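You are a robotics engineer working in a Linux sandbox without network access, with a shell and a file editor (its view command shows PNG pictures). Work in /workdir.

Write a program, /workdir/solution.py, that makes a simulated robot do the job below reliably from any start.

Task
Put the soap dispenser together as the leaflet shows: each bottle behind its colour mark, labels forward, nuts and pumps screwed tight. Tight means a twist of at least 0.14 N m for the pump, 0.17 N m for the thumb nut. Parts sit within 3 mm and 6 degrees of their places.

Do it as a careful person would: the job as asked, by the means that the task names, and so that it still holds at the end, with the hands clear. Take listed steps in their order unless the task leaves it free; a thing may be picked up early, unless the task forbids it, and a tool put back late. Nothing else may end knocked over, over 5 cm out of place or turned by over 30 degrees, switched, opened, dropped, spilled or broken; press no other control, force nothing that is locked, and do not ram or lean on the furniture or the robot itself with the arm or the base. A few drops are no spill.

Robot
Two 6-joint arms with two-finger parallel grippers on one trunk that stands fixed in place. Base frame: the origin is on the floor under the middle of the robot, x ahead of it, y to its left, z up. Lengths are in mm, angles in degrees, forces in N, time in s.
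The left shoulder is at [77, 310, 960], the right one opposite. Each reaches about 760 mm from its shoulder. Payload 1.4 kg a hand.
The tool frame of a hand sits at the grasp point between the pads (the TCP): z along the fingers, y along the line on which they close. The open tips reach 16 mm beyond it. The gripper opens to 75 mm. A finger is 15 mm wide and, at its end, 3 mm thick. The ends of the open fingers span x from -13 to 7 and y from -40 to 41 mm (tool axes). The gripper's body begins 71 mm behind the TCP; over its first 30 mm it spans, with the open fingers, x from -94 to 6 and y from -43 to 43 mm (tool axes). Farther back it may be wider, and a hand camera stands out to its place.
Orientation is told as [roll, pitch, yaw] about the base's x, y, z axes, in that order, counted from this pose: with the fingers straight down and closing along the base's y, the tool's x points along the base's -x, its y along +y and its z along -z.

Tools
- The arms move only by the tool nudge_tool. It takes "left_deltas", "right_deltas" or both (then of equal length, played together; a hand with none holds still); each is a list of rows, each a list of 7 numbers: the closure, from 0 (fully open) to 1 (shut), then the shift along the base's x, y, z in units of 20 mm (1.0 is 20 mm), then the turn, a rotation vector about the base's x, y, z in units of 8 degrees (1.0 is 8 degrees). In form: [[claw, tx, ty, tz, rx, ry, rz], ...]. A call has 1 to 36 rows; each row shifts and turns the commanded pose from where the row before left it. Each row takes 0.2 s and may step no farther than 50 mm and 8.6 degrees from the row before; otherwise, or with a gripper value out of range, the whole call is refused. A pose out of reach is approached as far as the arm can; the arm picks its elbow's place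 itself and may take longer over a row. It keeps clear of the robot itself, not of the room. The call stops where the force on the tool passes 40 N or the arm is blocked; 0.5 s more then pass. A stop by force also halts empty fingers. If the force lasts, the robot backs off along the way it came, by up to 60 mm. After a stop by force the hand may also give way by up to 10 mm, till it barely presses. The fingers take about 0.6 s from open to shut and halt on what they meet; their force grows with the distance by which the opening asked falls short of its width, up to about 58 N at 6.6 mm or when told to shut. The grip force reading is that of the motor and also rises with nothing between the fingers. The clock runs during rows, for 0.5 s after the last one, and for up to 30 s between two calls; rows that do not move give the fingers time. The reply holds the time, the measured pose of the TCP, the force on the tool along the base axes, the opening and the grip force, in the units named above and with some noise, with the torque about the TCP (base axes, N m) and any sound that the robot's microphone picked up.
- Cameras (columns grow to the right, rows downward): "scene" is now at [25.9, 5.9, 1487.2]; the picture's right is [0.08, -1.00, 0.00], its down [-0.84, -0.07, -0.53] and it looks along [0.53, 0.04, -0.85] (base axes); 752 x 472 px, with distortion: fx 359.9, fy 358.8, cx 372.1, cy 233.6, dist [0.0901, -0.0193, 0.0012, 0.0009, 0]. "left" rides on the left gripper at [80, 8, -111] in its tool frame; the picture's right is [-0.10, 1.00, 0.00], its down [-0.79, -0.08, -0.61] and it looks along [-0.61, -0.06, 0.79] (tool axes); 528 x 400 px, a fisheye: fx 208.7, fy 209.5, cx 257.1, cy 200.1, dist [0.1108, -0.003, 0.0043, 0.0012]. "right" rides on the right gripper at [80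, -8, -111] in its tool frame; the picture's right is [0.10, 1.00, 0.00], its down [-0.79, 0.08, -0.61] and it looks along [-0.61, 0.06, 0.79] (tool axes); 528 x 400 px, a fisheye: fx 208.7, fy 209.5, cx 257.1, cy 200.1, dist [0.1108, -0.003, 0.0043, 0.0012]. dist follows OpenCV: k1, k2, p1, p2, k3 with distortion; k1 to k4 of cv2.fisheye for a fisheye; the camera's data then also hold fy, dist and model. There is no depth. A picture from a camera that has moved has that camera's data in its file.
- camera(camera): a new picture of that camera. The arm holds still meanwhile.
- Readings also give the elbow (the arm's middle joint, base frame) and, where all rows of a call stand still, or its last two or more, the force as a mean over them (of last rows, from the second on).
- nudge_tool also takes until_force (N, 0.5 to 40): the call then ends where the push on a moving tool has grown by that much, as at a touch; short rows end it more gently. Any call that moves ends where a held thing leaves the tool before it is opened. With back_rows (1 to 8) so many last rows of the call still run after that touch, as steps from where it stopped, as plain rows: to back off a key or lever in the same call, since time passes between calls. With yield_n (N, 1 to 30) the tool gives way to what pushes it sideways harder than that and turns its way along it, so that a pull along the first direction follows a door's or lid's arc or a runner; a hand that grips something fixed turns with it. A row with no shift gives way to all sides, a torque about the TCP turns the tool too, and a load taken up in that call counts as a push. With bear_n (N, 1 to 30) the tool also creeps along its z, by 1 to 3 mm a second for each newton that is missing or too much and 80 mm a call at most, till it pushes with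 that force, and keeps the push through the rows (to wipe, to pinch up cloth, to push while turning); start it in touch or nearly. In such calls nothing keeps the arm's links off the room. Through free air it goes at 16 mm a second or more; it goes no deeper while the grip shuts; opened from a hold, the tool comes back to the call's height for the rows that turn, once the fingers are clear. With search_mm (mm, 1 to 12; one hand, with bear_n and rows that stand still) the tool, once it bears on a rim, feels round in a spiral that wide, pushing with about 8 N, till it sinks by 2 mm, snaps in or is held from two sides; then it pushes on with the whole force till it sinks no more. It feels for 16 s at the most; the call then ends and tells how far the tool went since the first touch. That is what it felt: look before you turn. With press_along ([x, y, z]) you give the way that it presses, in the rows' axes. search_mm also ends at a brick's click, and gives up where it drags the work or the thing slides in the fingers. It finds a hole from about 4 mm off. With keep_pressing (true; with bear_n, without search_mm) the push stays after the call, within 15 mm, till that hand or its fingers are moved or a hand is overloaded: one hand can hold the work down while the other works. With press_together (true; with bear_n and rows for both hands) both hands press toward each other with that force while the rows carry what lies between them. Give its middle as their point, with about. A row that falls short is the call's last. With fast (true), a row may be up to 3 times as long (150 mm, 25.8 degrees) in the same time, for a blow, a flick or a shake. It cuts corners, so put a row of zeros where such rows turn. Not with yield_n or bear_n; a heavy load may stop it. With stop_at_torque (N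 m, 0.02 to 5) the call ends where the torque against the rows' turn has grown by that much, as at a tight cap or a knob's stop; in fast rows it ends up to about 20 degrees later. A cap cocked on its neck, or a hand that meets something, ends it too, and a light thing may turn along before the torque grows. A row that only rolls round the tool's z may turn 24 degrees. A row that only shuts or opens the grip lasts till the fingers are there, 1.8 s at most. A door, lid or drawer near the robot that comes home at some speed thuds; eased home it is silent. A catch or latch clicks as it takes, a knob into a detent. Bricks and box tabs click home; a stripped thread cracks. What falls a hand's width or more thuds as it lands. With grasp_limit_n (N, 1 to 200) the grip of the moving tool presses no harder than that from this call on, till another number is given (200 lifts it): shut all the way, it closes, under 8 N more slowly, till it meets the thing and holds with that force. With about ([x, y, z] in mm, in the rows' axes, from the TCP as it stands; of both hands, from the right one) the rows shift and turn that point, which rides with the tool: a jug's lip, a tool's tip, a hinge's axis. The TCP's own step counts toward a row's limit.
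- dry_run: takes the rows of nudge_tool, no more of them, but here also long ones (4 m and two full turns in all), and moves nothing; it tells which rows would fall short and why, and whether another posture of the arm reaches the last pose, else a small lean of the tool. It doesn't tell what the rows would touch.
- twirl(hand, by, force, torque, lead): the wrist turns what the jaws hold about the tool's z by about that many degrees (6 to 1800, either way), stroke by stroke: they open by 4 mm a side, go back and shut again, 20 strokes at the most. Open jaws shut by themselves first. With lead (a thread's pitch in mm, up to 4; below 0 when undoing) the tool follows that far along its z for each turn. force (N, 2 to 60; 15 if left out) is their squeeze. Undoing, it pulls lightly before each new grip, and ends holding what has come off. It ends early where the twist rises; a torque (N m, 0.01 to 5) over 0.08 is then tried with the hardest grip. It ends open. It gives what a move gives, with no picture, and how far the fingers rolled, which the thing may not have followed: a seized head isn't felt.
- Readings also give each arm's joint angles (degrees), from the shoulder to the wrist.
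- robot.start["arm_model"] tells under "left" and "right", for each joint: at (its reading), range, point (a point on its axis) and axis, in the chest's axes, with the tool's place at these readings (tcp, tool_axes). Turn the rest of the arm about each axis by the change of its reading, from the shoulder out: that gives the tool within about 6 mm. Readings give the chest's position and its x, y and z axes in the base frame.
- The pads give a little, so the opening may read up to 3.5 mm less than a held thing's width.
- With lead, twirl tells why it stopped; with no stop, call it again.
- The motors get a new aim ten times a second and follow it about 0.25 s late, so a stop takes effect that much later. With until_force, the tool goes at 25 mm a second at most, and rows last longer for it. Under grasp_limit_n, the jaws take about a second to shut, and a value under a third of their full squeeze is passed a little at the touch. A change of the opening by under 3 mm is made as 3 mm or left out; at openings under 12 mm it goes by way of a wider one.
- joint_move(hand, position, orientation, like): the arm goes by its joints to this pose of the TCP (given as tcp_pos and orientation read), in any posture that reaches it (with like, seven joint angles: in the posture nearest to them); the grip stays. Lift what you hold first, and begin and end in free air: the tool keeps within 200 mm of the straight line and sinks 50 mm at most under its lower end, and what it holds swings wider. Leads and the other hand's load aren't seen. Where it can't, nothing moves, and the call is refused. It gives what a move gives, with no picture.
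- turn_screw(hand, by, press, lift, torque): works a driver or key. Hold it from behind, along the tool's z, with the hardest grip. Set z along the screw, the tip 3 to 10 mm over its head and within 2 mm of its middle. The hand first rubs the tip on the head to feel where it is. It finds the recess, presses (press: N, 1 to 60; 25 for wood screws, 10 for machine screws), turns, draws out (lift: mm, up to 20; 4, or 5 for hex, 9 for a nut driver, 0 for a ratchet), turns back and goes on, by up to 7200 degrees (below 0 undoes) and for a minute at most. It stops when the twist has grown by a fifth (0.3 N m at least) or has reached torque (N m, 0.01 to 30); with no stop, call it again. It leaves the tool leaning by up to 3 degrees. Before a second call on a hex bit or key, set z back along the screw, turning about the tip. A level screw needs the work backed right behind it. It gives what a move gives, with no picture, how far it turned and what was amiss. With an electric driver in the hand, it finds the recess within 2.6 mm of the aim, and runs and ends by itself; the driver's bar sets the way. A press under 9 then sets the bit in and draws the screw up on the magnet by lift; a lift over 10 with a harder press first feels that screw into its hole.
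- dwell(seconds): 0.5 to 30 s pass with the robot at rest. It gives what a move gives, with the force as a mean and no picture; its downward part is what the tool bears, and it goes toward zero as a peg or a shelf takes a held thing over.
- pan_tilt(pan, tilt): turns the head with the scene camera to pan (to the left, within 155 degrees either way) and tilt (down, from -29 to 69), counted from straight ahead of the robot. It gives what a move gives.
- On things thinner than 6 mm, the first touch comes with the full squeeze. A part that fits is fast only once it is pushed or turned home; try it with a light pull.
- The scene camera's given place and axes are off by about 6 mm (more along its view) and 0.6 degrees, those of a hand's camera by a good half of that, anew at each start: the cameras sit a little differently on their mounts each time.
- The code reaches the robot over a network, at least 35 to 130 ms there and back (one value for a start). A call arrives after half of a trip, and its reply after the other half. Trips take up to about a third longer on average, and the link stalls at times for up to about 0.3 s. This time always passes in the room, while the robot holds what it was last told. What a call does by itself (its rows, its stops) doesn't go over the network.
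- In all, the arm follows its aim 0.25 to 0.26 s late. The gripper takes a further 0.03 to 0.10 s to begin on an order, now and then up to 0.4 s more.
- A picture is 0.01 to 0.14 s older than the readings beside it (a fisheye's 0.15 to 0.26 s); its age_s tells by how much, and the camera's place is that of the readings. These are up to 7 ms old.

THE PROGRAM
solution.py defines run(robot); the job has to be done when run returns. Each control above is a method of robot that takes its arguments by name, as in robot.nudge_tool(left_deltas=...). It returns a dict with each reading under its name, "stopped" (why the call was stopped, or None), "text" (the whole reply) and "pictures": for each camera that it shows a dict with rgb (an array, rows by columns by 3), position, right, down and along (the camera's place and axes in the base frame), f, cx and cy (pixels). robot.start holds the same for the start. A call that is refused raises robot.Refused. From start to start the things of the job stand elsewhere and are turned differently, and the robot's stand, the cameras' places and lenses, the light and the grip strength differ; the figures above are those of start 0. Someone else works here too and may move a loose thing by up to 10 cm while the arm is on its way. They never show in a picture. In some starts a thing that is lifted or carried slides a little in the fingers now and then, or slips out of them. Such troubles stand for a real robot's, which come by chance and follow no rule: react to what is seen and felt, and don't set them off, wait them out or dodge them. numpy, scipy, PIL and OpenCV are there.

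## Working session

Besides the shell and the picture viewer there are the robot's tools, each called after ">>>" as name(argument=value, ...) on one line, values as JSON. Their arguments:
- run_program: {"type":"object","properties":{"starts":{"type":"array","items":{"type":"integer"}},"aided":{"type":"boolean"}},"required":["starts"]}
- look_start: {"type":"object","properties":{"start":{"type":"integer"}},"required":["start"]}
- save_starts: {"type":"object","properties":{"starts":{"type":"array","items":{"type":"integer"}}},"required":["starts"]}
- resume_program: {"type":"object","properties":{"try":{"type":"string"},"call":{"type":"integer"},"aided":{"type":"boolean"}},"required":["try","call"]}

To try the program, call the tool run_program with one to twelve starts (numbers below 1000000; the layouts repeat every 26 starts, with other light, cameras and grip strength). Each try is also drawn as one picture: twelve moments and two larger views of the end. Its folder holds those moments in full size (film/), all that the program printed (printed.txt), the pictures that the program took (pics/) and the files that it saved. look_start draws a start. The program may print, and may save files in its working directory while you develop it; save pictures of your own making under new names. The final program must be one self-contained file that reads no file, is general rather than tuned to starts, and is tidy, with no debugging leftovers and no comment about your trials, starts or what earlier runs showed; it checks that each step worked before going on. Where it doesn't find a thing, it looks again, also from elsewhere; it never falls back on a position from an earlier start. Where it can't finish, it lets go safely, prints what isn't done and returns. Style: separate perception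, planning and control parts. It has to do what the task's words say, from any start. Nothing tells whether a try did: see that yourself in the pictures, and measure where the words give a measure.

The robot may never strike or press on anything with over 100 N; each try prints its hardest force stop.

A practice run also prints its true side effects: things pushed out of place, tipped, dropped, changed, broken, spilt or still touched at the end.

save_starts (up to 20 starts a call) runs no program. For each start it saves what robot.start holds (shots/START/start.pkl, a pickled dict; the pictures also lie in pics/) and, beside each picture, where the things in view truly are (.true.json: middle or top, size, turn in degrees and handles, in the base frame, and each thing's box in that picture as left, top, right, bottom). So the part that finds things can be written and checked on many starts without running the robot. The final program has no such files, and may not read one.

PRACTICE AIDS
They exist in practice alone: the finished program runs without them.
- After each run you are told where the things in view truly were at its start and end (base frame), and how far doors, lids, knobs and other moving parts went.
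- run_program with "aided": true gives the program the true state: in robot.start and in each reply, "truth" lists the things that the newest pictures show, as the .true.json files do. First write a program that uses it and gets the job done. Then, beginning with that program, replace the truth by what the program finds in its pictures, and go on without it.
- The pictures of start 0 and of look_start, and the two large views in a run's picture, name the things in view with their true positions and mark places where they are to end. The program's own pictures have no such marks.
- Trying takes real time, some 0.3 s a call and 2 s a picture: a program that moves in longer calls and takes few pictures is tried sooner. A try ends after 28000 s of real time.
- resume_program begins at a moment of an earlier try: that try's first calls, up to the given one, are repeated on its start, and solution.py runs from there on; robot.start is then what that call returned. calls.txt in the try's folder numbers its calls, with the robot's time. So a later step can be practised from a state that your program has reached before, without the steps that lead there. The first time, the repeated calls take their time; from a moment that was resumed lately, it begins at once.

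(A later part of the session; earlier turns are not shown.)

```bash
cd /workdir; ls; wc -l src/*.py; cat mk.sh; cat tmp/devtools.py; cat tmp/drop.py; cat tmp/e20.py
```

```text
ck.sh
dev
mk.sh
pics
runs
shots
solution.py
src
start0
tmp
   186 src/m1_geometry.py
   277 src/m2_shapes.py
   181 src/m3_vision.py
   273 src/m4_world.py
   353 src/m5_finder.py
   346 src/m6_plan.py
   148 src/m7_arm.py
   376 src/m8_hands.py
   385 src/m9_job.py
  2525 total
#!/bin/bash
# mk.sh experiment.py : build an experimental solution.py
cd /workdir; cat src/m*.py tmp/devtools.py "$@" > solution.py


import pickle,time,base64,zlib,traceback,functools
np.set_printoptions(suppress=True,linewidth=200,precision=2)
TR=open('trace.txt','w');JOB=[None];SPY=[None]
def fmt(x): return str(np.round(x,2)) if isinstance(x,(float,np.floating)) else str(np.round(x,1)) if isinstance(x,np.ndarray) else str(x)
def note(*a):
    s=SPY[0];TR.write('%4d %5.0f '%(s.n,s.t)+' '.join(map(fmt,a))+'\n');TR.flush()
def rel(W,a,b):
    T=W.pose(a,b);return np.r_[T[:3,3],turn_vector(T)].round(1)
TNAMES={'dispenser holder':'holder','lock plate':'plate','thumb nut':'nut','drip pan':'pan','pump':'pump','bottle board':'bottle board','pump board':'pump board','shampoo refill bottle':'orange bottle','conditioner refill bottle':'white bottle','body wash refill bottle':'green bottle'}
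CENTRE={'holder':(0,0,58),'plate':(0,0,2),'nut':(0,0,7.5),'pan':(0,0,8.5),'pump':(0,-5.5,-7.7),'bottle':(0,0,57),'board':(0,0,4)}
def true_of(W,name):
    tr=SPY[0].truth
    if not tr or name not in W.nodes: return None
    k=name if name in TNAMES.values() else name.split()[-1]
    c=carry(W.pose(name),CENTRE[name.split()[-1]])
    ts=[t for t in tr if TNAMES.get(t['name'])==k]
    return min(ts,key=lambda t:length(np.array(t['centre'])-c)) if ts else None
def true_rel(W,name):
    """true centre in the true holder's frame, yaw, tilt, and the estimate's error in that frame"""
    t,h=true_of(W,name),true_of(W,'holder')
    if t is None: return ''
    H=upright(*h['centre'][:2],740,h['yaw']) if h and name!='holder' else frame()
    E=W.pose(name,'holder') if h and name!='holder' else W.pose(name)
    c=carry(inverse(H),t['centre']);y=wrap(t['yaw']-heading(H));e=carry(E,CENTRE[name.split()[-1]])-c
    return 'T(%.1f %.1f %.0f y%.0f t%s) err(%.1f %.1f %.1f y%.0f l%.0f)'%(*c,y,t['tilt'],*e,wrap(heading(E)-y,W.shapes[name].period) if name in W.shapes else 0,lean(E))
class Spy:
    def __init__(s,r): s._r=r;s.n=0;s.t=r.start['time_s'];s.start=r.start;s.Refused=r.Refused;s.truth=r.start.get('truth');s.last=None;s.log=[];s.pics=0
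    def __getattr__(s,k):
        f=getattr(s._r,k)
        def g(**kw):
            out=f(**kw);s.n+=1;s.last=out;s.t=out.get('time_s',s.t)
            if out.get('truth'): s.truth=out['truth']
            if out.get('stopped'): note('STOP',k,out['stopped'])
            if k=='joint_move': note('JOINTMOVE')
            snd=[l for l in out.get('text','').split('\n') if 'sound' in l.lower() or 'thud' in l.lower() or 'click' in l.lower()]
            if snd: note('SOUND',snd)
            s.log.append((s.n,k,kw,{a:b for a,b in out.items() if a not in('pictures','text','arm_model')}))
            return out
        return g
def pack_world(W):
    W=W.copy();W.nodes={k:tuple(v) for k,v in W.nodes.items()};W.shapes=list(W.shapes);return W.__dict__
def unpack_world(d):
    W=World.__new__(World);W.__dict__=d;W.nodes={k:Node(*v) for k,v in W.nodes.items()};W.shapes={k:THINGS[k][0] for k in W.shapes};return W
def checkpoint(J,tag):
    A={h:{k:v for k,v in a.__dict__.items() if k not in('robot','world')} for h,a in J.hands.arms.items()}
    for a in A.values(): a['reply']={k:v for k,v in a['reply'].items() if k not in('pictures','truth','arm_model')}
    rest=lambda o,skip:{k:v for k,v in o.__dict__.items() if k not in skip}
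    pickle.dump((pack_world(J.world),A,rest(J,('robot','world','watch','hands')),rest(J.watch,('robot','world','blanks')),rest(J.hands,('world','watch','arms','kinds')),FIRST[0],SPY[0].n),open('ck_%04d.pkl'%SPY[0].n,'wb'))
FIRST=[None]
def restore(robot,blob):
    Wd,A,j,w,h,first,n=pickle.loads(zlib.decompress(base64.b64decode(blob)));robot.start=first;robot.n=n;J=Job(robot);W=unpack_world(Wd);J.world.__dict__=W.__dict__
    J.__dict__.update(j);J.watch.__dict__.update(w);J.hands.__dict__.update(h)
    for k,d in A.items(): J.hands.arms[k].__dict__.update(d)
    return J
def draw(world,view,sc=2):
    O=[view.outline(world.shapes[n],world.pose(n),world.solids(n)) for n in world.shapes];uv=np.vstack([o.pixels for o in O]+[np.zeros((0,2))])
    im=(255*np.clip(view.light/view.middle*.3,0,1)**(1/2.2)*(.6+.4*view.free[...,None])).astype(np.uint8)
    im=cv2.resize(np.ascontiguousarray(im[...,::-1]),None,fx=sc,fy=sc,interpolation=cv2.INTER_CUBIC)
    for u,v in uv: cv2.circle(im,(int(((u+.5)*sc-.5)*16),int(((v+.5)*sc-.5)*16)),11,(255,0,255),-1,cv2.LINE_AA,4)
    return im
def hook(cls,name,before=None,after=None):
    f=getattr(cls,name)
    @functools.wraps(f)
    def g(self,*a,**k):
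        if before: before(self,*a)
        try: out=f(self,*a,**k)
        except Trouble as e:
            if not getattr(e,'noted',0): note('TROUBLE in',name,e);e.noted=1
            raise
        if after: after(self,out,*a)
        return out
    setattr(cls,name,g)
LAST={}
def short(n): return n if ' ' not in n else n[:2]+n.split()[-1][:2]
hook(World,'observe',after=lambda W,m,view,*a:LAST.__setitem__('m',m) if W is JOB[0].world and not a else None)
_pic=Watch.picture;PICS={}
def picture(self,camera):
    out=self.robot.camera(camera=camera);pickle.dump((pack_world(self.world),camera,out['pictures'][camera],out.get('truth')),open('w_%04d.pkl'%SPY[0].n,'wb'))
    v=self.world.view(out['pictures'][camera],camera);PICS[id(v)]=out['pictures'][camera]
    while len(PICS)>30: PICS.pop(next(iter(PICS)))
    return v
Watch.picture=picture
def after_learn(w,out,view):
    W=w.world;cv2.imwrite('o_%04d.jpg'%SPY[0].n,draw(W,view),[1,80])
    note('  see',view.camera[0],' '.join('%s%s:%.2f/%.2f/%.2f'%('!' if n in out[1] else '',short(n),*m) for n,m in LAST.get('m',{}).items() if m.share>.1))
    n=LAST.get('focus')
    if n in W.shapes and 'holder' in W.shapes: note('     ',n,'on',W.parent(n),true_rel(W,n),'grip %s'%rel(W,n,W.parent(n)) if W.parent(n) in SIDE else '',w.labels.get(n,''))
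hook(Watch,'learn',after=after_learn)
hook(Watch,'search',after=lambda w,out,view,n,*a:note('search',n,true_rel(w.world,n) if n in w.world.shapes else 'no'))
hook(Watch,'search_stray',after=lambda w,out,views,n,*a:note('stray',n,out,w.world.parent(n) if out else '',true_rel(w.world,n) if out else ''))
hook(Watch,'lose',before=lambda w,n:note('lose',n))
hook(Watch,'see')
def at_step(J,what,method,*a):
    LAST['focus']=a[0] if a else {'fit_plate':'plate','fit_pan':'pan'}.get(method.__name__,'holder');checkpoint(J,what);note('==',what)
    pickle.dump(SPY[0].log,open('log.pkl','wb'))
def after_step(J,ok,what,*a):
    n=LAST['focus'];note('== done' if ok else '== FAILED',what,true_rel(J.world,n),'| holder',true_rel(J.world,'holder'))
hook(Job,'attempt',at_step,after_step)
def brief(a): return [x for x in a if isinstance(x,(str,int,float))]
for _n in 'park travel line_up grip take bring let_go drag feed leave_on_thread lift put_back put_down rub set_down clear shut_on'.split():
    hook(Hands,_n,before=(lambda _n:lambda s,*a:note(_n,*brief(a)) if _n!='park' else None)(_n),after=(lambda s,o,h,*a:note('  opening',s.arms[h].opening)) if _n=='shut_on' else None)
hook(Screwing,'_stroke',after=lambda s,o:note('  stroke',s.hand,'to',s.yaw-s.last,'of',s.first-s.last,'twists',np.round(o,2).tolist(),'free',float(np.median(s.free_twists)),'h',s.height))
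for _n in ('point','tighten'): hook(Screwing,_n,before=(lambda _n:lambda s,*a:note(_n,s.name,s.hand,s.tilt))(_n))
hook(Arm,'settle',after=lambda s,o,pose:note('  settle miss',(s.pose[:3,3]-pose[:3,3]),turn_vector(s.pose@inverse(pose))))
hook(Arm,'slide',after=lambda s,o,a,pose,*r:note('  slide miss',(s.pose[:3,3]-pose[:3,3]),turn_vector(s.pose@inverse(pose)),'F',np.array(s.reply[s.hand+'_force'])))
for _n in 'fit_bottle fit_plate fit_nut fit_pump fit_pan check stand_holder get_acquainted inspect rearrange plan locate'.split(): hook(Job,_n)
_cg=choose_grasp
def choose_grasp(W,n,ways,kinds):
    t=time.time();p=_cg(W,n,ways,kinds)
    note('plan',n,*((p.hand,'w',p.kind.width,'tilt',lean(p.grasp),'at take',lean(W.pose(n)@p.grasp),'at place',lean(p.way.poses[-1]@p.square),'rating',p.rating,'cost',p.way.cost) if p else ('NONE',)),'%.0fs'%(time.time()-t));return p
_fs=find_stray
def find_stray(W,views,n,place):
    t=time.time();out=_fs(W,views,n,place);note('find_stray',n,len(views),'rating',out.rating,'%.0fs'%(time.time()-t))
    pickle.dump((pack_world(W),[(PICS[id(v)],v.camera,v.pose,v.free) for v in views],n,place,SPY[0].truth,out.rating,out.pose),open('s_%04d.pkl'%SPY[0].n,'wb'));return out
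BLOB=None;FROM=0;UNTIL=99
def run(robot):
    robot=SPY[0]=Spy(robot);FIRST[0]={k:v for k,v in robot.start.items() if k not in('arm_model','truth')}
    J=JOB[0]=restore(robot,BLOB) if BLOB else Job(robot);FIRST[0]={k:v for k,v in robot.start.items() if k not in('arm_model','truth')}
    steps=J.steps;J.steps=lambda:steps()[FROM:UNTIL]
    global checkpoint
    _ck=checkpoint
    def checkpoint(J,t):
        s=J.__dict__.pop('steps');_ck(J,t);J.steps=s
    try: J.run()
    except Exception: note(traceback.format_exc());print('CRASH')
    finally: pickle.dump(robot.log,open('log.pkl','wb'))
    if robot.truth:
        for n in J.world.shapes: note('END',n,true_rel(J.world,n))
# practice only: let parts fall on purpose
TRIES=4
RNG=[None]
def _rng():
    if RNG[0] is None: RNG[0]=np.random.default_rng(int(abs(np.sum(SPY[0].start['left_tcp_pos'])*10+np.sum(SPY[0].start['pictures']['scene']['rgb'][::50,::50]))))
    return RNG[0]
_bring=Hands.bring;_feed=Hands.feed;LATER=set()
def bring(s,hand,name,pose):
    if name in PENDING:
        r=_rng();PENDING.remove(name)
        if r.uniform()<HOVER and name!='pan': LATER.add(name)
        else:
            s.park(*(o for o in SIDE if o!=hand));route=plan_route(s.world,hand,pose@s.world.pose(hand,name));arm=s.arms[hand]
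            k=int(r.integers(1,max(2,len(route)-1)));arm.move(route[:k]);arm.closure=1-min(75,s.kinds[name].opening+8)/75;arm.trail=arm.unloaded_trail.copy()
            arm.move((route[k:]+route[-1:]*3)[:3]);note('INJECTED',name,k,len(route),arm.pose[:3,3]);s.kinds[name]=s.kinds[name]._replace(width=500);raise Trouble('injected drop')
    _bring(s,hand,name,pose)
def feed(s,hand,name,seat,points,feed_):
    if name in LATER:
        LATER.remove(name);s.arms[hand].open(min(75,s.kinds[name].opening+8));note('INJECTED at hover',name);s.kinds[name]=s.kinds[name]._replace(width=500);raise Trouble('injected drop')
    _feed(s,hand,name,seat,points,feed_)
Hands.bring=bring;Hands.feed=feed
_clear=Hands.clear
def clear(s):
    _clear(s)
    for n,k in s.kinds.items():
        if k.width==500: s.kinds[n]=kind_of(n)
Hands.clear=clear
HOVER=.2
PENDING=set(MARKS);UNTIL=5
```

```bash
cd /workdir; cat src/m1_geometry.py src/m2_shapes.py
```

```text
"""Put the soap dispenser together.

The file has four parts: geometry, perception, control and planning. Lengths are in mm, angles
in degrees, and a pose is a 4 x 4 matrix.

Perception matches outline models of the parts to the pictures. One Kalman filter holds the
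parts' poses together with the errors of both arms and all three cameras, so every picture also
calibrates the robot. Control moves the soft arms with their joint friction allowed for. Planning
picks grasps and places within reach, goes through the leaflet's steps and checks each of them.
"""
import contextlib
import copy
import itertools
from collections import namedtuple

import cv2
import numpy as np


class Trouble(Exception):
    """A step did not work out."""


# ==================================================================================================
# Geometry
# ==================================================================================================

AXES = np.eye(3)
DEGREE = np.pi / 180


def rotation(vector):
    return cv2.Rodrigues(np.asarray(vector, float) * DEGREE)[0]


def turn_vector(R):
    return cv2.Rodrigues(np.ascontiguousarray(R[:3, :3]))[0].ravel() / DEGREE


def frame(R=AXES, t=(0, 0, 0)):
    T = np.eye(4)
    T[:3, :3], T[:3, 3] = R, t
    return T


def moved(x=0.0, y=0.0, z=0.0):
    return frame(t=(x, y, z))


def turned(x=0.0, y=0.0, z=0.0):
    return frame(rotation((x, y, z)))


def upright(x, y, z, yaw=0.0):
    return frame(rotation((0, 0, yaw)), (x, y, z))


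def inverse(T):
    return frame(T[:3, :3].T, -T[:3, :3].T @ T[:3, 3])


def carry(T, points):
    return np.asarray(points, float) @ T[:3, :3].T + T[:3, 3]


def blend(A, B, share):
    """The pose that lies this share of the way from A to B."""
    R = rotation(share * turn_vector(B[:3, :3] @ A[:3, :3].T)) @ A[:3, :3]
    return frame(R, A[:3, 3] + share * (B[:3, 3] - A[:3, 3]))


def about(point, T):
    """A turn made about a point instead of the origin."""
    return moved(*point) @ T @ inverse(moved(*point))


def heading(T):
    return np.arctan2(T[1, 0], T[0, 0]) / DEGREE


def lean(T):
    """The angle between a pose's z axis and the vertical."""
    return np.arccos(min(1.0, abs(T[2, 2]))) / DEGREE


def wrap(angle, period=360.0):
    return (angle + period / 2) % period - period / 2


def length(v):
    return np.linalg.norm(v, axis=-1)


def grid(*axes):
    return np.stack(np.meshgrid(*axes, indexing="ij"), -1).reshape(-1, len(axes)).astype(float)


def eased(count):
    """Shares of a move, one for each row, that start and end gently."""
    t = np.arange(1, count + 1) / count
    return 0.4 * t + 0.6 * t * t * (3 - 2 * t)


# The six joints are: swing, shoulder, elbow, wrist pitch, wrist roll and spin.
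SIDE = {"left": 1.0, "right": -1.0}
LOWEST = np.array([-140.0, -88, 30, -88, -88, -118])
HIGHEST = np.array([140.0, 118, 172, 88, 88, 118])
LINKS = (((0, 0, 0), 2, 0), ((20, 0, 0), 1, 0), ((0, 0, 264), 1, -90),
         ((245, 0, 60), 1, -90), ((0, 0, -74), 0, 0), ((0, 0, 0), 2, 0))
MASSES = ((1, 1.4, (0, 0, 130)), (2, 1.0, (120, 0, 50)), (3, 0.45, (0, 0, -55)), (5, 1.0, (-5, 0, -65)))
DOWN = frame(np.diag([-1.0, 1.0, -1.0]))
TOOL = moved(-44, 0, -166.3) @ DOWN


def shoulder(hand):
    return np.array([60.0, 300 * SIDE[hand], 960.0])


def bearing(hand, point):
    """The direction in which a point lies from a shoulder."""
    x, y = np.subtract(point[:2], shoulder(hand)[:2])
    return np.arctan2(y, x) / DEGREE


def nearest_hand(point):
    return "left" if point[1] > 0 else "right"


def link_frames(hand, joints):
    frames = [moved(*shoulder(hand))]
    for (offset, axis, zero), angle in zip(LINKS, joints):
        frames.append(frames[-1] @ frame(rotation(AXES[axis] * (angle + zero)), offset))
    return frames[1:]


def tool_at(hand, joints):
    return link_frames(hand, joints)[-1] @ TOOL


def joints_at(hand, pose):
    """The joint angles for a tool pose. Out of reach, the elbow's angle falls below its range."""
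    wrist = moved(*-shoulder(hand)) @ pose @ inverse(TOOL)
    swing = np.arctan2(wrist[1, 3], wrist[0, 3]) / DEGREE
    B = turned(z=-swing) @ wrist
    pitch, roll, spin = np.array([np.arctan2(B[0, 2], B[2, 2]), np.arcsin(np.clip(-B[1, 2], -1, 1)),
                                  np.arctan2(B[1, 0], B[1, 1])]) / DEGREE
    x, _, z = B[:3, 3] - (20, 0, 0) + rotation((0, pitch, 0)) @ (0, 0, 74)
    upper, fore = 264.0, np.hypot(245, 60)
    bend = np.arccos(np.clip((x * x + z * z - upper ** 2 - fore ** 2) / (2 * upper * fore), -1, 1))
    lift = (np.arctan2(x, z) - np.arctan2(fore * np.sin(bend), upper + fore * np.cos(bend))) / DEGREE
    elbow = (bend + np.arctan2(60, 245)) / DEGREE
    return np.array([swing, lift, elbow, pitch - lift - elbow + 180, roll, spin])


def joint_axes(frames):
    """A point on each joint's axis, and its direction."""
    return (np.array([T[:3, 3] for T in frames]),
            np.array([T[:3, link[1]] for T, link in zip(frames, LINKS)]))


def weight_torques(frames):
    """The torque (N m) that the arm's own weight puts on each joint."""
    points, axes = joint_axes(frames)
    torques = np.zeros(6)
    for link, mass, middle in MASSES:
        lever = carry(frames[link], middle) - points
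        torques[:link + 1] += (mass * 9.81e-3 * (lever[:, 0] * axes[:, 1] - lever[:, 1] * axes[:, 0]))[:link + 1]
    return torques


def joint_room(joints):
    """How far the joint nearest to an end of its range is from that end."""
    return min((joints - LOWEST).min(), (HIGHEST - joints).min())


def orientation(tool):
    """A tool's roll, pitch and yaw as the robot tells them."""
    R = tool @ DOWN
    return np.array([np.arctan2(R[2, 1], R[2, 2]) / DEGREE, -np.arcsin(R[2, 0]) / DEGREE, heading(R)])


def read_pose(reply, hand):
    roll, pitch, yaw = reply[hand + "_orientation"]
    return moved(*reply[hand + "_tcp_pos"]) @ turned(z=yaw) @ turned(y=pitch) @ turned(x=roll) @ DOWN


# ==================================================================================================
# Perception: what the parts look like
# ==================================================================================================

TABLE = 740.0                               # height of the table top
BOARD = (110.0, 160.0, 9.0)                 # half sizes and thickness of the two boards
BASE = (120.0, 62.0, 12.0)                  # the same of the holder's base; its front is its -y side
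ROW, PITCH, POST = 22.0, 56.0, 108.0        # y of the row of pockets, their spacing, x of the posts
POCKET, WALL_TOP = 25.3, 39.2               # half width and height of a pocket
POST_TOP, STUD_TOP = 103.0, 116.5
PAN_Y, RIM = -33.0, (81.2, 21.3, 16.0)      # middle, inner half sizes and top of the drip pan's rim
BOTTLE_HALF, SHOULDER, NECK, BOTTLE_TOP = 23.8, 89.8, 10.8, 114.4
PLATE = (118.9, 21.0, 4.0)
NUT, NUT_TOP = 12.2, 15.2
PAN = (79.7, 19.6, 17.0)
COLLAR, COLLAR_TOP, PUMP_TOP, TUBE = 14.8, 20.7, 44.6, 60.0   # counted from the collar's lower rim
RAILS, RACK_TOP = 21.0, 81.0                # heights over the table at which plate and pumps wait
GOOD_CLEARANCE = 25.0

FINGER_LINES = (((7.6, 1.35, 15.8), (8.0, 6.6, -14.5), (8.05, 23.5, -55.2), (7.3, 24.2, -61.6),
                 (-42.8, 1.3, -27.0), (-6.35, -0.7, 13.3)),
                ((7.5, 2.2, 15.3), (8.15, 7.1, -14.5), (7.5, 22.8, -50.9), (4.5, 25.0, -66.5),
                 (-43.7, 1.7, -28.0), (-3.7, -0.5, 15.1)))


class Shape:
    """A part as sample points on its edges, and as solids that hide what lies behind them.

    An edge sample has a tangent, the normals of its two faces (zero for an edge that shows from
    every side), a rounding radius, a weight, and a weight for when it shows as a mere crease.
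    The patches are points that show the part's paint. A turn by the period leaves its outline alike.
    """

    def __init__(self, spacing, paint=None, patches=None, period=360.0):
        self.spacing, self.paint, self.patches, self.period = spacing, paint, patches, period
        self.boxes, self.cylinders = [], []
        self.rows = np.zeros((0, 15))
        self.details = slice(0)       # the samples that show only from near by

    @property
    def points(self):
        return self.rows[::1 + len(self.rows) // 80, :3]

    @property
    def middle(self):
        return self.rows[:, :3].mean(0)

    def _add(self, points, *columns):
        one = np.ones((len(points), 1))
        self.rows = np.vstack([self.rows, np.hstack([points] + [one * c for c in columns])])

    def _shares(self, span, least=1):
        count = max(least, round(span / self.spacing))
        return (np.arange(count)[:, None] + 0.5) / count

    def line(self, a, b, weight=1.0, faces=np.zeros((2, 3)), radius=0.0, crease=1.0, trim=1.5):
        a, b, trim = np.array(a, float), np.array(b, float), trim + radius
        tangent, span = (b - a) / length(b - a), length(b - a) - 2 * trim
        self._add(a + tangent * (trim + span * self._shares(span)), tangent, *faces, radius, weight, crease)

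    def rectangle(self, x0, x1, y0, y1, z, weight=1.0, up=0, **style):
        corners = [(x0, y0, z), (x1, y0, z), (x1, y1, z), (x0, y1, z), (x0, y0, z)]
        for a, b, side in zip(corners, corners[1:], (-AXES[1], AXES[0], AXES[1], -AXES[0])):
            self.line(a, b, weight, (side * abs(up), AXES[2] * up), **style)

    def circle(self, x, y, size, z, weight=1.0, up=0, radius=0.0, crease=1.0):
        angles = 2 * np.pi * self._shares(4 * np.pi * size, 10)
        out = np.hstack([np.cos(angles), np.sin(angles), 0 * angles])
        self._add(size * out + (x, y, z), np.cross(AXES[2], out), out * abs(up), AXES[2] * up,
                  radius, weight, crease)

    def box(self, x0, x1, y0, y1, z0, z1):
        self.boxes.append(np.array([(x0, y0, z0), (x1, y1, z1)]))

    def block(self, x0, x1, y0, y1, z0, z1, foot=1.0, **style):
        self.box(x0, x1, y0, y1, z0, z1)
        self.rectangle(x0, x1, y0, y1, z1, 1.0, 1, **style)
        self.rectangle(x0, x1, y0, y1, z0, foot, -1, **style)
        if z1 - z0 > 20:
            for x, side_x in ((x0, -AXES[0]), (x1, AXES[0])):
                for y, side_y in ((y0, -AXES[1]), (y1, AXES[1])):
                    self.line((x, y, z0), (x, y, z1), 1.0, (side_x, side_y), **style)

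    def cylinder(self, x, y, size, z0, z1, weight=1.0):
        self.cylinders.append((x, y, size, z0, z1))
        points = (x, y, z0 + 1) + AXES[2] * (z1 - z0 - 2) * self._shares(2 * (z1 - z0 - 2))
        for sense in (-1, 1):
            self._add(points, sense * AXES[2], np.zeros(6), -size, weight, 1.0)

    def edges(self, eye):
        """The points, tangents and weights of the edges that show from this place."""
        points, tangents, A, B = (self.rows[:, i:i + 3] for i in (0, 3, 6, 9))
        radius, weight, crease = self.rows[:, 12:].T
        cores = points - radius[:, None] * (A + B)
        sight = eye - cores
        out = np.cross(tangents, sight)
        distance = length(out) + 1e-9
        out *= (np.where((out * (A + B)).sum(1) < 0, -1, 1) / distance)[:, None]
        inward = np.cross(out, tangents)
        inward *= np.sign((inward * sight).sum(1))[:, None]
        near = np.minimum(abs(radius) / distance, 0.9)[:, None]
        out = out * np.sqrt(1 - near ** 2) + near * inward
        a, b = (A * sight).sum(1) > 0, (B * sight).sum(1) > 0
        seen = cores + abs(radius)[:, None] * np.where((a & b)[:, None], (A + B) * 0.707, out)
        weight = weight * np.where(A.any(1), np.where(a & b, crease, a | b), distance > 1.3 * abs(radius))
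        weight[self.details] *= length(eye) < 330
        keep = (weight > 0) & ~self.hides(eye, np.where((radius < 0)[:, None], seen, points))
        return seen[keep], tangents[keep], weight[keep]

    def hides(self, eye, points, grow=-0.15):
        """Which of the sight lines from the eye to these points pass through the part."""
        rays = points - eye
        rays = np.where(abs(rays) < 1e-9, 1e-9, rays)
        hidden = np.zeros(len(points), bool)
        for low, high in self.boxes:
            a, b = (low - grow - eye) / rays, (high + grow - eye) / rays
            enter, leave = np.minimum(a, b).max(1), np.maximum(a, b).min(1)
            hidden |= (enter < leave) & (leave > 0) & (enter < 1)
        flat = (rays[:, :2] ** 2).sum(1)
        for x, y, size, z0, z1 in self.cylinders:
            off = eye[:2] - (x, y)
            along = rays[:, :2] @ off
            root = np.sqrt(np.maximum(along ** 2 - flat * (off @ off - (size + grow) ** 2), 0))
            a, b = (z0 - grow - eye[2]) / rays[:, 2], (z1 + grow - eye[2]) / rays[:, 2]
            enter = np.maximum((-along - root) / flat, np.minimum(a, b))
            leave = np.minimum((root - along) / flat, np.maximum(a, b))
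            hidden |= (enter < leave) & (leave > 0) & (enter < 1)
        return hidden

    def gap(self, points):
        """How far these points lie outside the part (negative: inside)."""
        gaps = [np.full(len(points), np.inf)]
        beyond = [np.maximum(low - points, points - high) for low, high in self.boxes]
        beyond += [np.c_[length(points[:, :2] - (x, y)) - size, np.maximum(z0 - points[:, 2], points[:, 2] - z1)]
                   for x, y, size, z0, z1 in self.cylinders]
        gaps += [length(np.maximum(d, 0)) + np.minimum(d.max(1), 0) for d in beyond]
        return np.min(gaps, 0)


def holder_shape():
    shape = Shape(4, "grey", grid(np.linspace(-100, 100, 4), [-48, -20, 54], [BASE[2]]))
    floor, x, y = 10.7, 84.65, 28.7
    shape.block(-118.55, 118.55, -60.4, 60.4, 0, floor, foot=0.5, crease=0.7)
    shape.rectangle(-x, x, ROW - y, ROW + y, WALL_TOP, 0.5)
    shape.rectangle(-RIM[0], RIM[0], PAN_Y - RIM[1], PAN_Y + RIM[1], RIM[2] - 1, 0.3)
    for middle in (-PITCH, 0, PITCH):
        shape.rectangle(middle - POCKET, middle + POCKET, ROW - POCKET, ROW + POCKET, WALL_TOP)
    for side in (-1, 1):
        shape.box(-x, x, *sorted((ROW + side * POCKET, ROW + side * y)), floor, WALL_TOP)
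        shape.box(-x, x, *sorted(PAN_Y + side * (RIM[1] + np.array([0, 3]))), floor, RIM[2] - 1)
        shape.box(*sorted((side * RIM[0], side * x)), PAN_Y - RIM[1], PAN_Y + RIM[1], floor, RIM[2] - 1)
        for wall in ((POCKET, PITCH - POCKET), (PITCH + POCKET, x)):
            shape.box(*sorted(side * np.array(wall)), ROW - y, ROW + y, floor, WALL_TOP)
        for corner in (ROW - y, ROW + y):
            shape.line((side * x, corner, floor), (side * x, corner, WALL_TOP), 0.5)
        for size, z0, z1 in ((5.9, floor, POST_TOP), (2.65, POST_TOP, STUD_TOP)):
            shape.cylinder(side * POST, ROW, size, z0, z1, 0.5)
            shape.circle(side * POST, ROW, size, z1)
        shape.circle(side * POST, ROW, 5.9, floor)
    return shape


def bottle_shape(paint):
    shape, half = Shape(3, paint, grid([-15, 15], [-15, 15], [SHOULDER - 8, SHOULDER]), 90), BOTTLE_HALF
    shape.block(-half, half, -half, half, 0.55, SHOULDER, radius=4.2, crease=0.25)
    shape.cylinder(0, 0, NECK, SHOULDER, BOTTLE_TOP)
    shape.circle(0, 0, NECK, BOTTLE_TOP, 0.7, 1, crease=0.6)
    shape.circle(0, 0, 7.8, BOTTLE_TOP)
    shape.circle(0, 0, NECK, SHOULDER, 0.4)
    return shape


def plate_shape():
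    shape, (x, y, z) = Shape(3, "grey", grid([-88, -28, 28, 88], [-10, 10], [PLATE[2]]), 180), PLATE
    shape.box(-x, x, -y, y, 0, z)
    shape.rectangle(-x, x, -y, y, z)
    for middle, size in ((-POST, 3.5), (-PITCH, 12.3), (0, 12.3), (PITCH, 12.3), (POST, 3.5)):
        shape.circle(middle, 0, size, z)
    return shape


def nut_shape():
    shape = Shape(2.5, "brass", grid([-5, 5], [-5, 5], [NUT_TOP - 2]), 1)
    shape.cylinder(0, 0, NUT, 3.9, NUT_TOP)
    shape.circle(0, 0, NUT, NUT_TOP)
    shape.circle(0, 0, NUT, 3.9, 0.5)
    shape.circle(0, 0, 3.0, NUT_TOP)
    shape.cylinder(0, 0, 7.0, 0, 3.9, 0.5)
    shape.circle(0, 0, 7.0, 0, 0.5, -1)
    return shape


def pan_shape():
    shape, (x, y, z) = Shape(3, "black", grid(np.linspace(-68, 68, 5), [-9, 9], [PAN[2] - 4]), 180), PAN
    shape.rectangle(-x, x, -y, y, z, 1.0, 1, crease=0, trim=5)
    shape.rectangle(-x, x, -y, y, 2.2, 0.4, -1, crease=0, trim=5)
    shape.box(-x, x, -y, y, 2.2, 12)
    shape.details = slice(len(shape.rows), None)
    for side in (-1, 1):
        shape.box(-x, x, *sorted((side * (y - 2), side * y)), 12, z)
        for rib in np.arange(-60, 61, 20) + side:
            shape.line((rib, -13, 12.7), (rib, 13, 12.7), 1.5, (side * AXES[0], side * AXES[0]))
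    return shape


def pump_shape():
    """The nozzle points along -y."""
    shape = Shape(2.5, "black", grid([-6, 6], [-6, 6], [6, 12]))
    shape.cylinder(0, 0, 2.4, -TUBE, 0, 0.5)
    shape.cylinder(0, 0, COLLAR, 0, COLLAR_TOP)
    shape.circle(0, 0, COLLAR, 0, 1.0, -1)
    shape.circle(0, 0, COLLAR, COLLAR_TOP, 1.0, 1, radius=1.0, crease=0.3)
    shape.cylinder(0, 0, 5.0, COLLAR_TOP, 34.7)
    shape.cylinder(0, 0, 9.8, 34.7, PUMP_TOP)
    shape.circle(0, 0, 9.8, 34.7, 1.0, -1, radius=1.0, crease=0.3)
    shape.circle(0, 0, 9.8, PUMP_TOP, 1.0, 1, radius=1.0, crease=0.5)
    shape.block(-3.05, 3.05, -25.5, -8.8, 37, 44, radius=0.8, crease=0.3)
    return shape


def board_shape(rack=False):
    patches = grid([-85, 0, 85], [-135, -45, 45, 135], [BOARD[2]])
    shape, (x, y, z) = Shape(8, "grey", patches, 360 if rack else 180), BOARD
    shape.block(-x, x, -y, y, 0, z, foot=0.5, radius=2.5, crease=0.5)
    if rack:
        shape.block(-99.8, 99.8, 94.5, 134.5, 75.8, RACK_TOP, foot=0.5)
        shape.box(-99.8, -95, 94.5, 134.5, z, 75.8)
        shape.box(95, 99.8, 94.5, 134.5, z, 75.8)
        for rail in (-109, 20):
            shape.box(-94, -35, rail - 3.5, rail + 3.5, z, RAILS)
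    return shape


MARKS = {"orange bottle": -PITCH, "green bottle": PITCH, "white bottle": 0.0}     # x of each colour mark
NUTS, PUMPS = ("first nut", "second nut"), ("first pump", "second pump", "third pump")
THINGS = {                # the shape of each thing and the heights at which it may stand (None: on the ground)
    "holder": (holder_shape(), (TABLE,)),
    "pump board": (board_shape(rack=True), (TABLE,)),
    "bottle board": (board_shape(), (TABLE,)),
    "plate": (plate_shape(), (TABLE + RAILS, None)),
    "pan": (pan_shape(), (None,)),
    **{name: (pump_shape(), (TABLE + RACK_TOP,)) for name in PUMPS},
    **{name: (bottle_shape(name.split()[0]), (None,)) for name in MARKS},
    **{name: (nut_shape(), (None,)) for name in NUTS}}
PARTS = (*MARKS, "plate", *NUTS, *PUMPS, "pan")


def family(name):
    return name.split()[-1]


def clearance(points, solids):
    """The least distance of these points from the table and the things on it. Things far off are left out."""
    least = points[:, 2].min() - TABLE
    for shape, pose in solids:
        local = carry(inverse(pose), points)
        low, high = shape.rows[:, :3].min(0) - GOOD_CLEARANCE, shape.rows[:, :3].max(0) + GOOD_CLEARANCE
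        local = local[((local > low) & (local < high)).all(1)]
        if len(local):
            least = min(least, shape.gap(local).min())
    return least


def finger_corners(hand, opening):
    """Both fingers' outlines as the hand's camera sees them, in the tool frame."""
    return [(np.array(corners) + (0, opening / 2, 0)) * (1, side * SIDE[hand], 1)
            for corners, side in zip(FINGER_LINES, (-1, 1))]


def finger_shape(hand, opening):
    shape = Shape(2.5)
    for corners in finger_corners(hand, opening):
        for i in (0, 1, 2, 4) if opening > 25 else (0, 1, 2):
            shape.line(corners[i], corners[i + 1], trim=1.0)
    return shape
```

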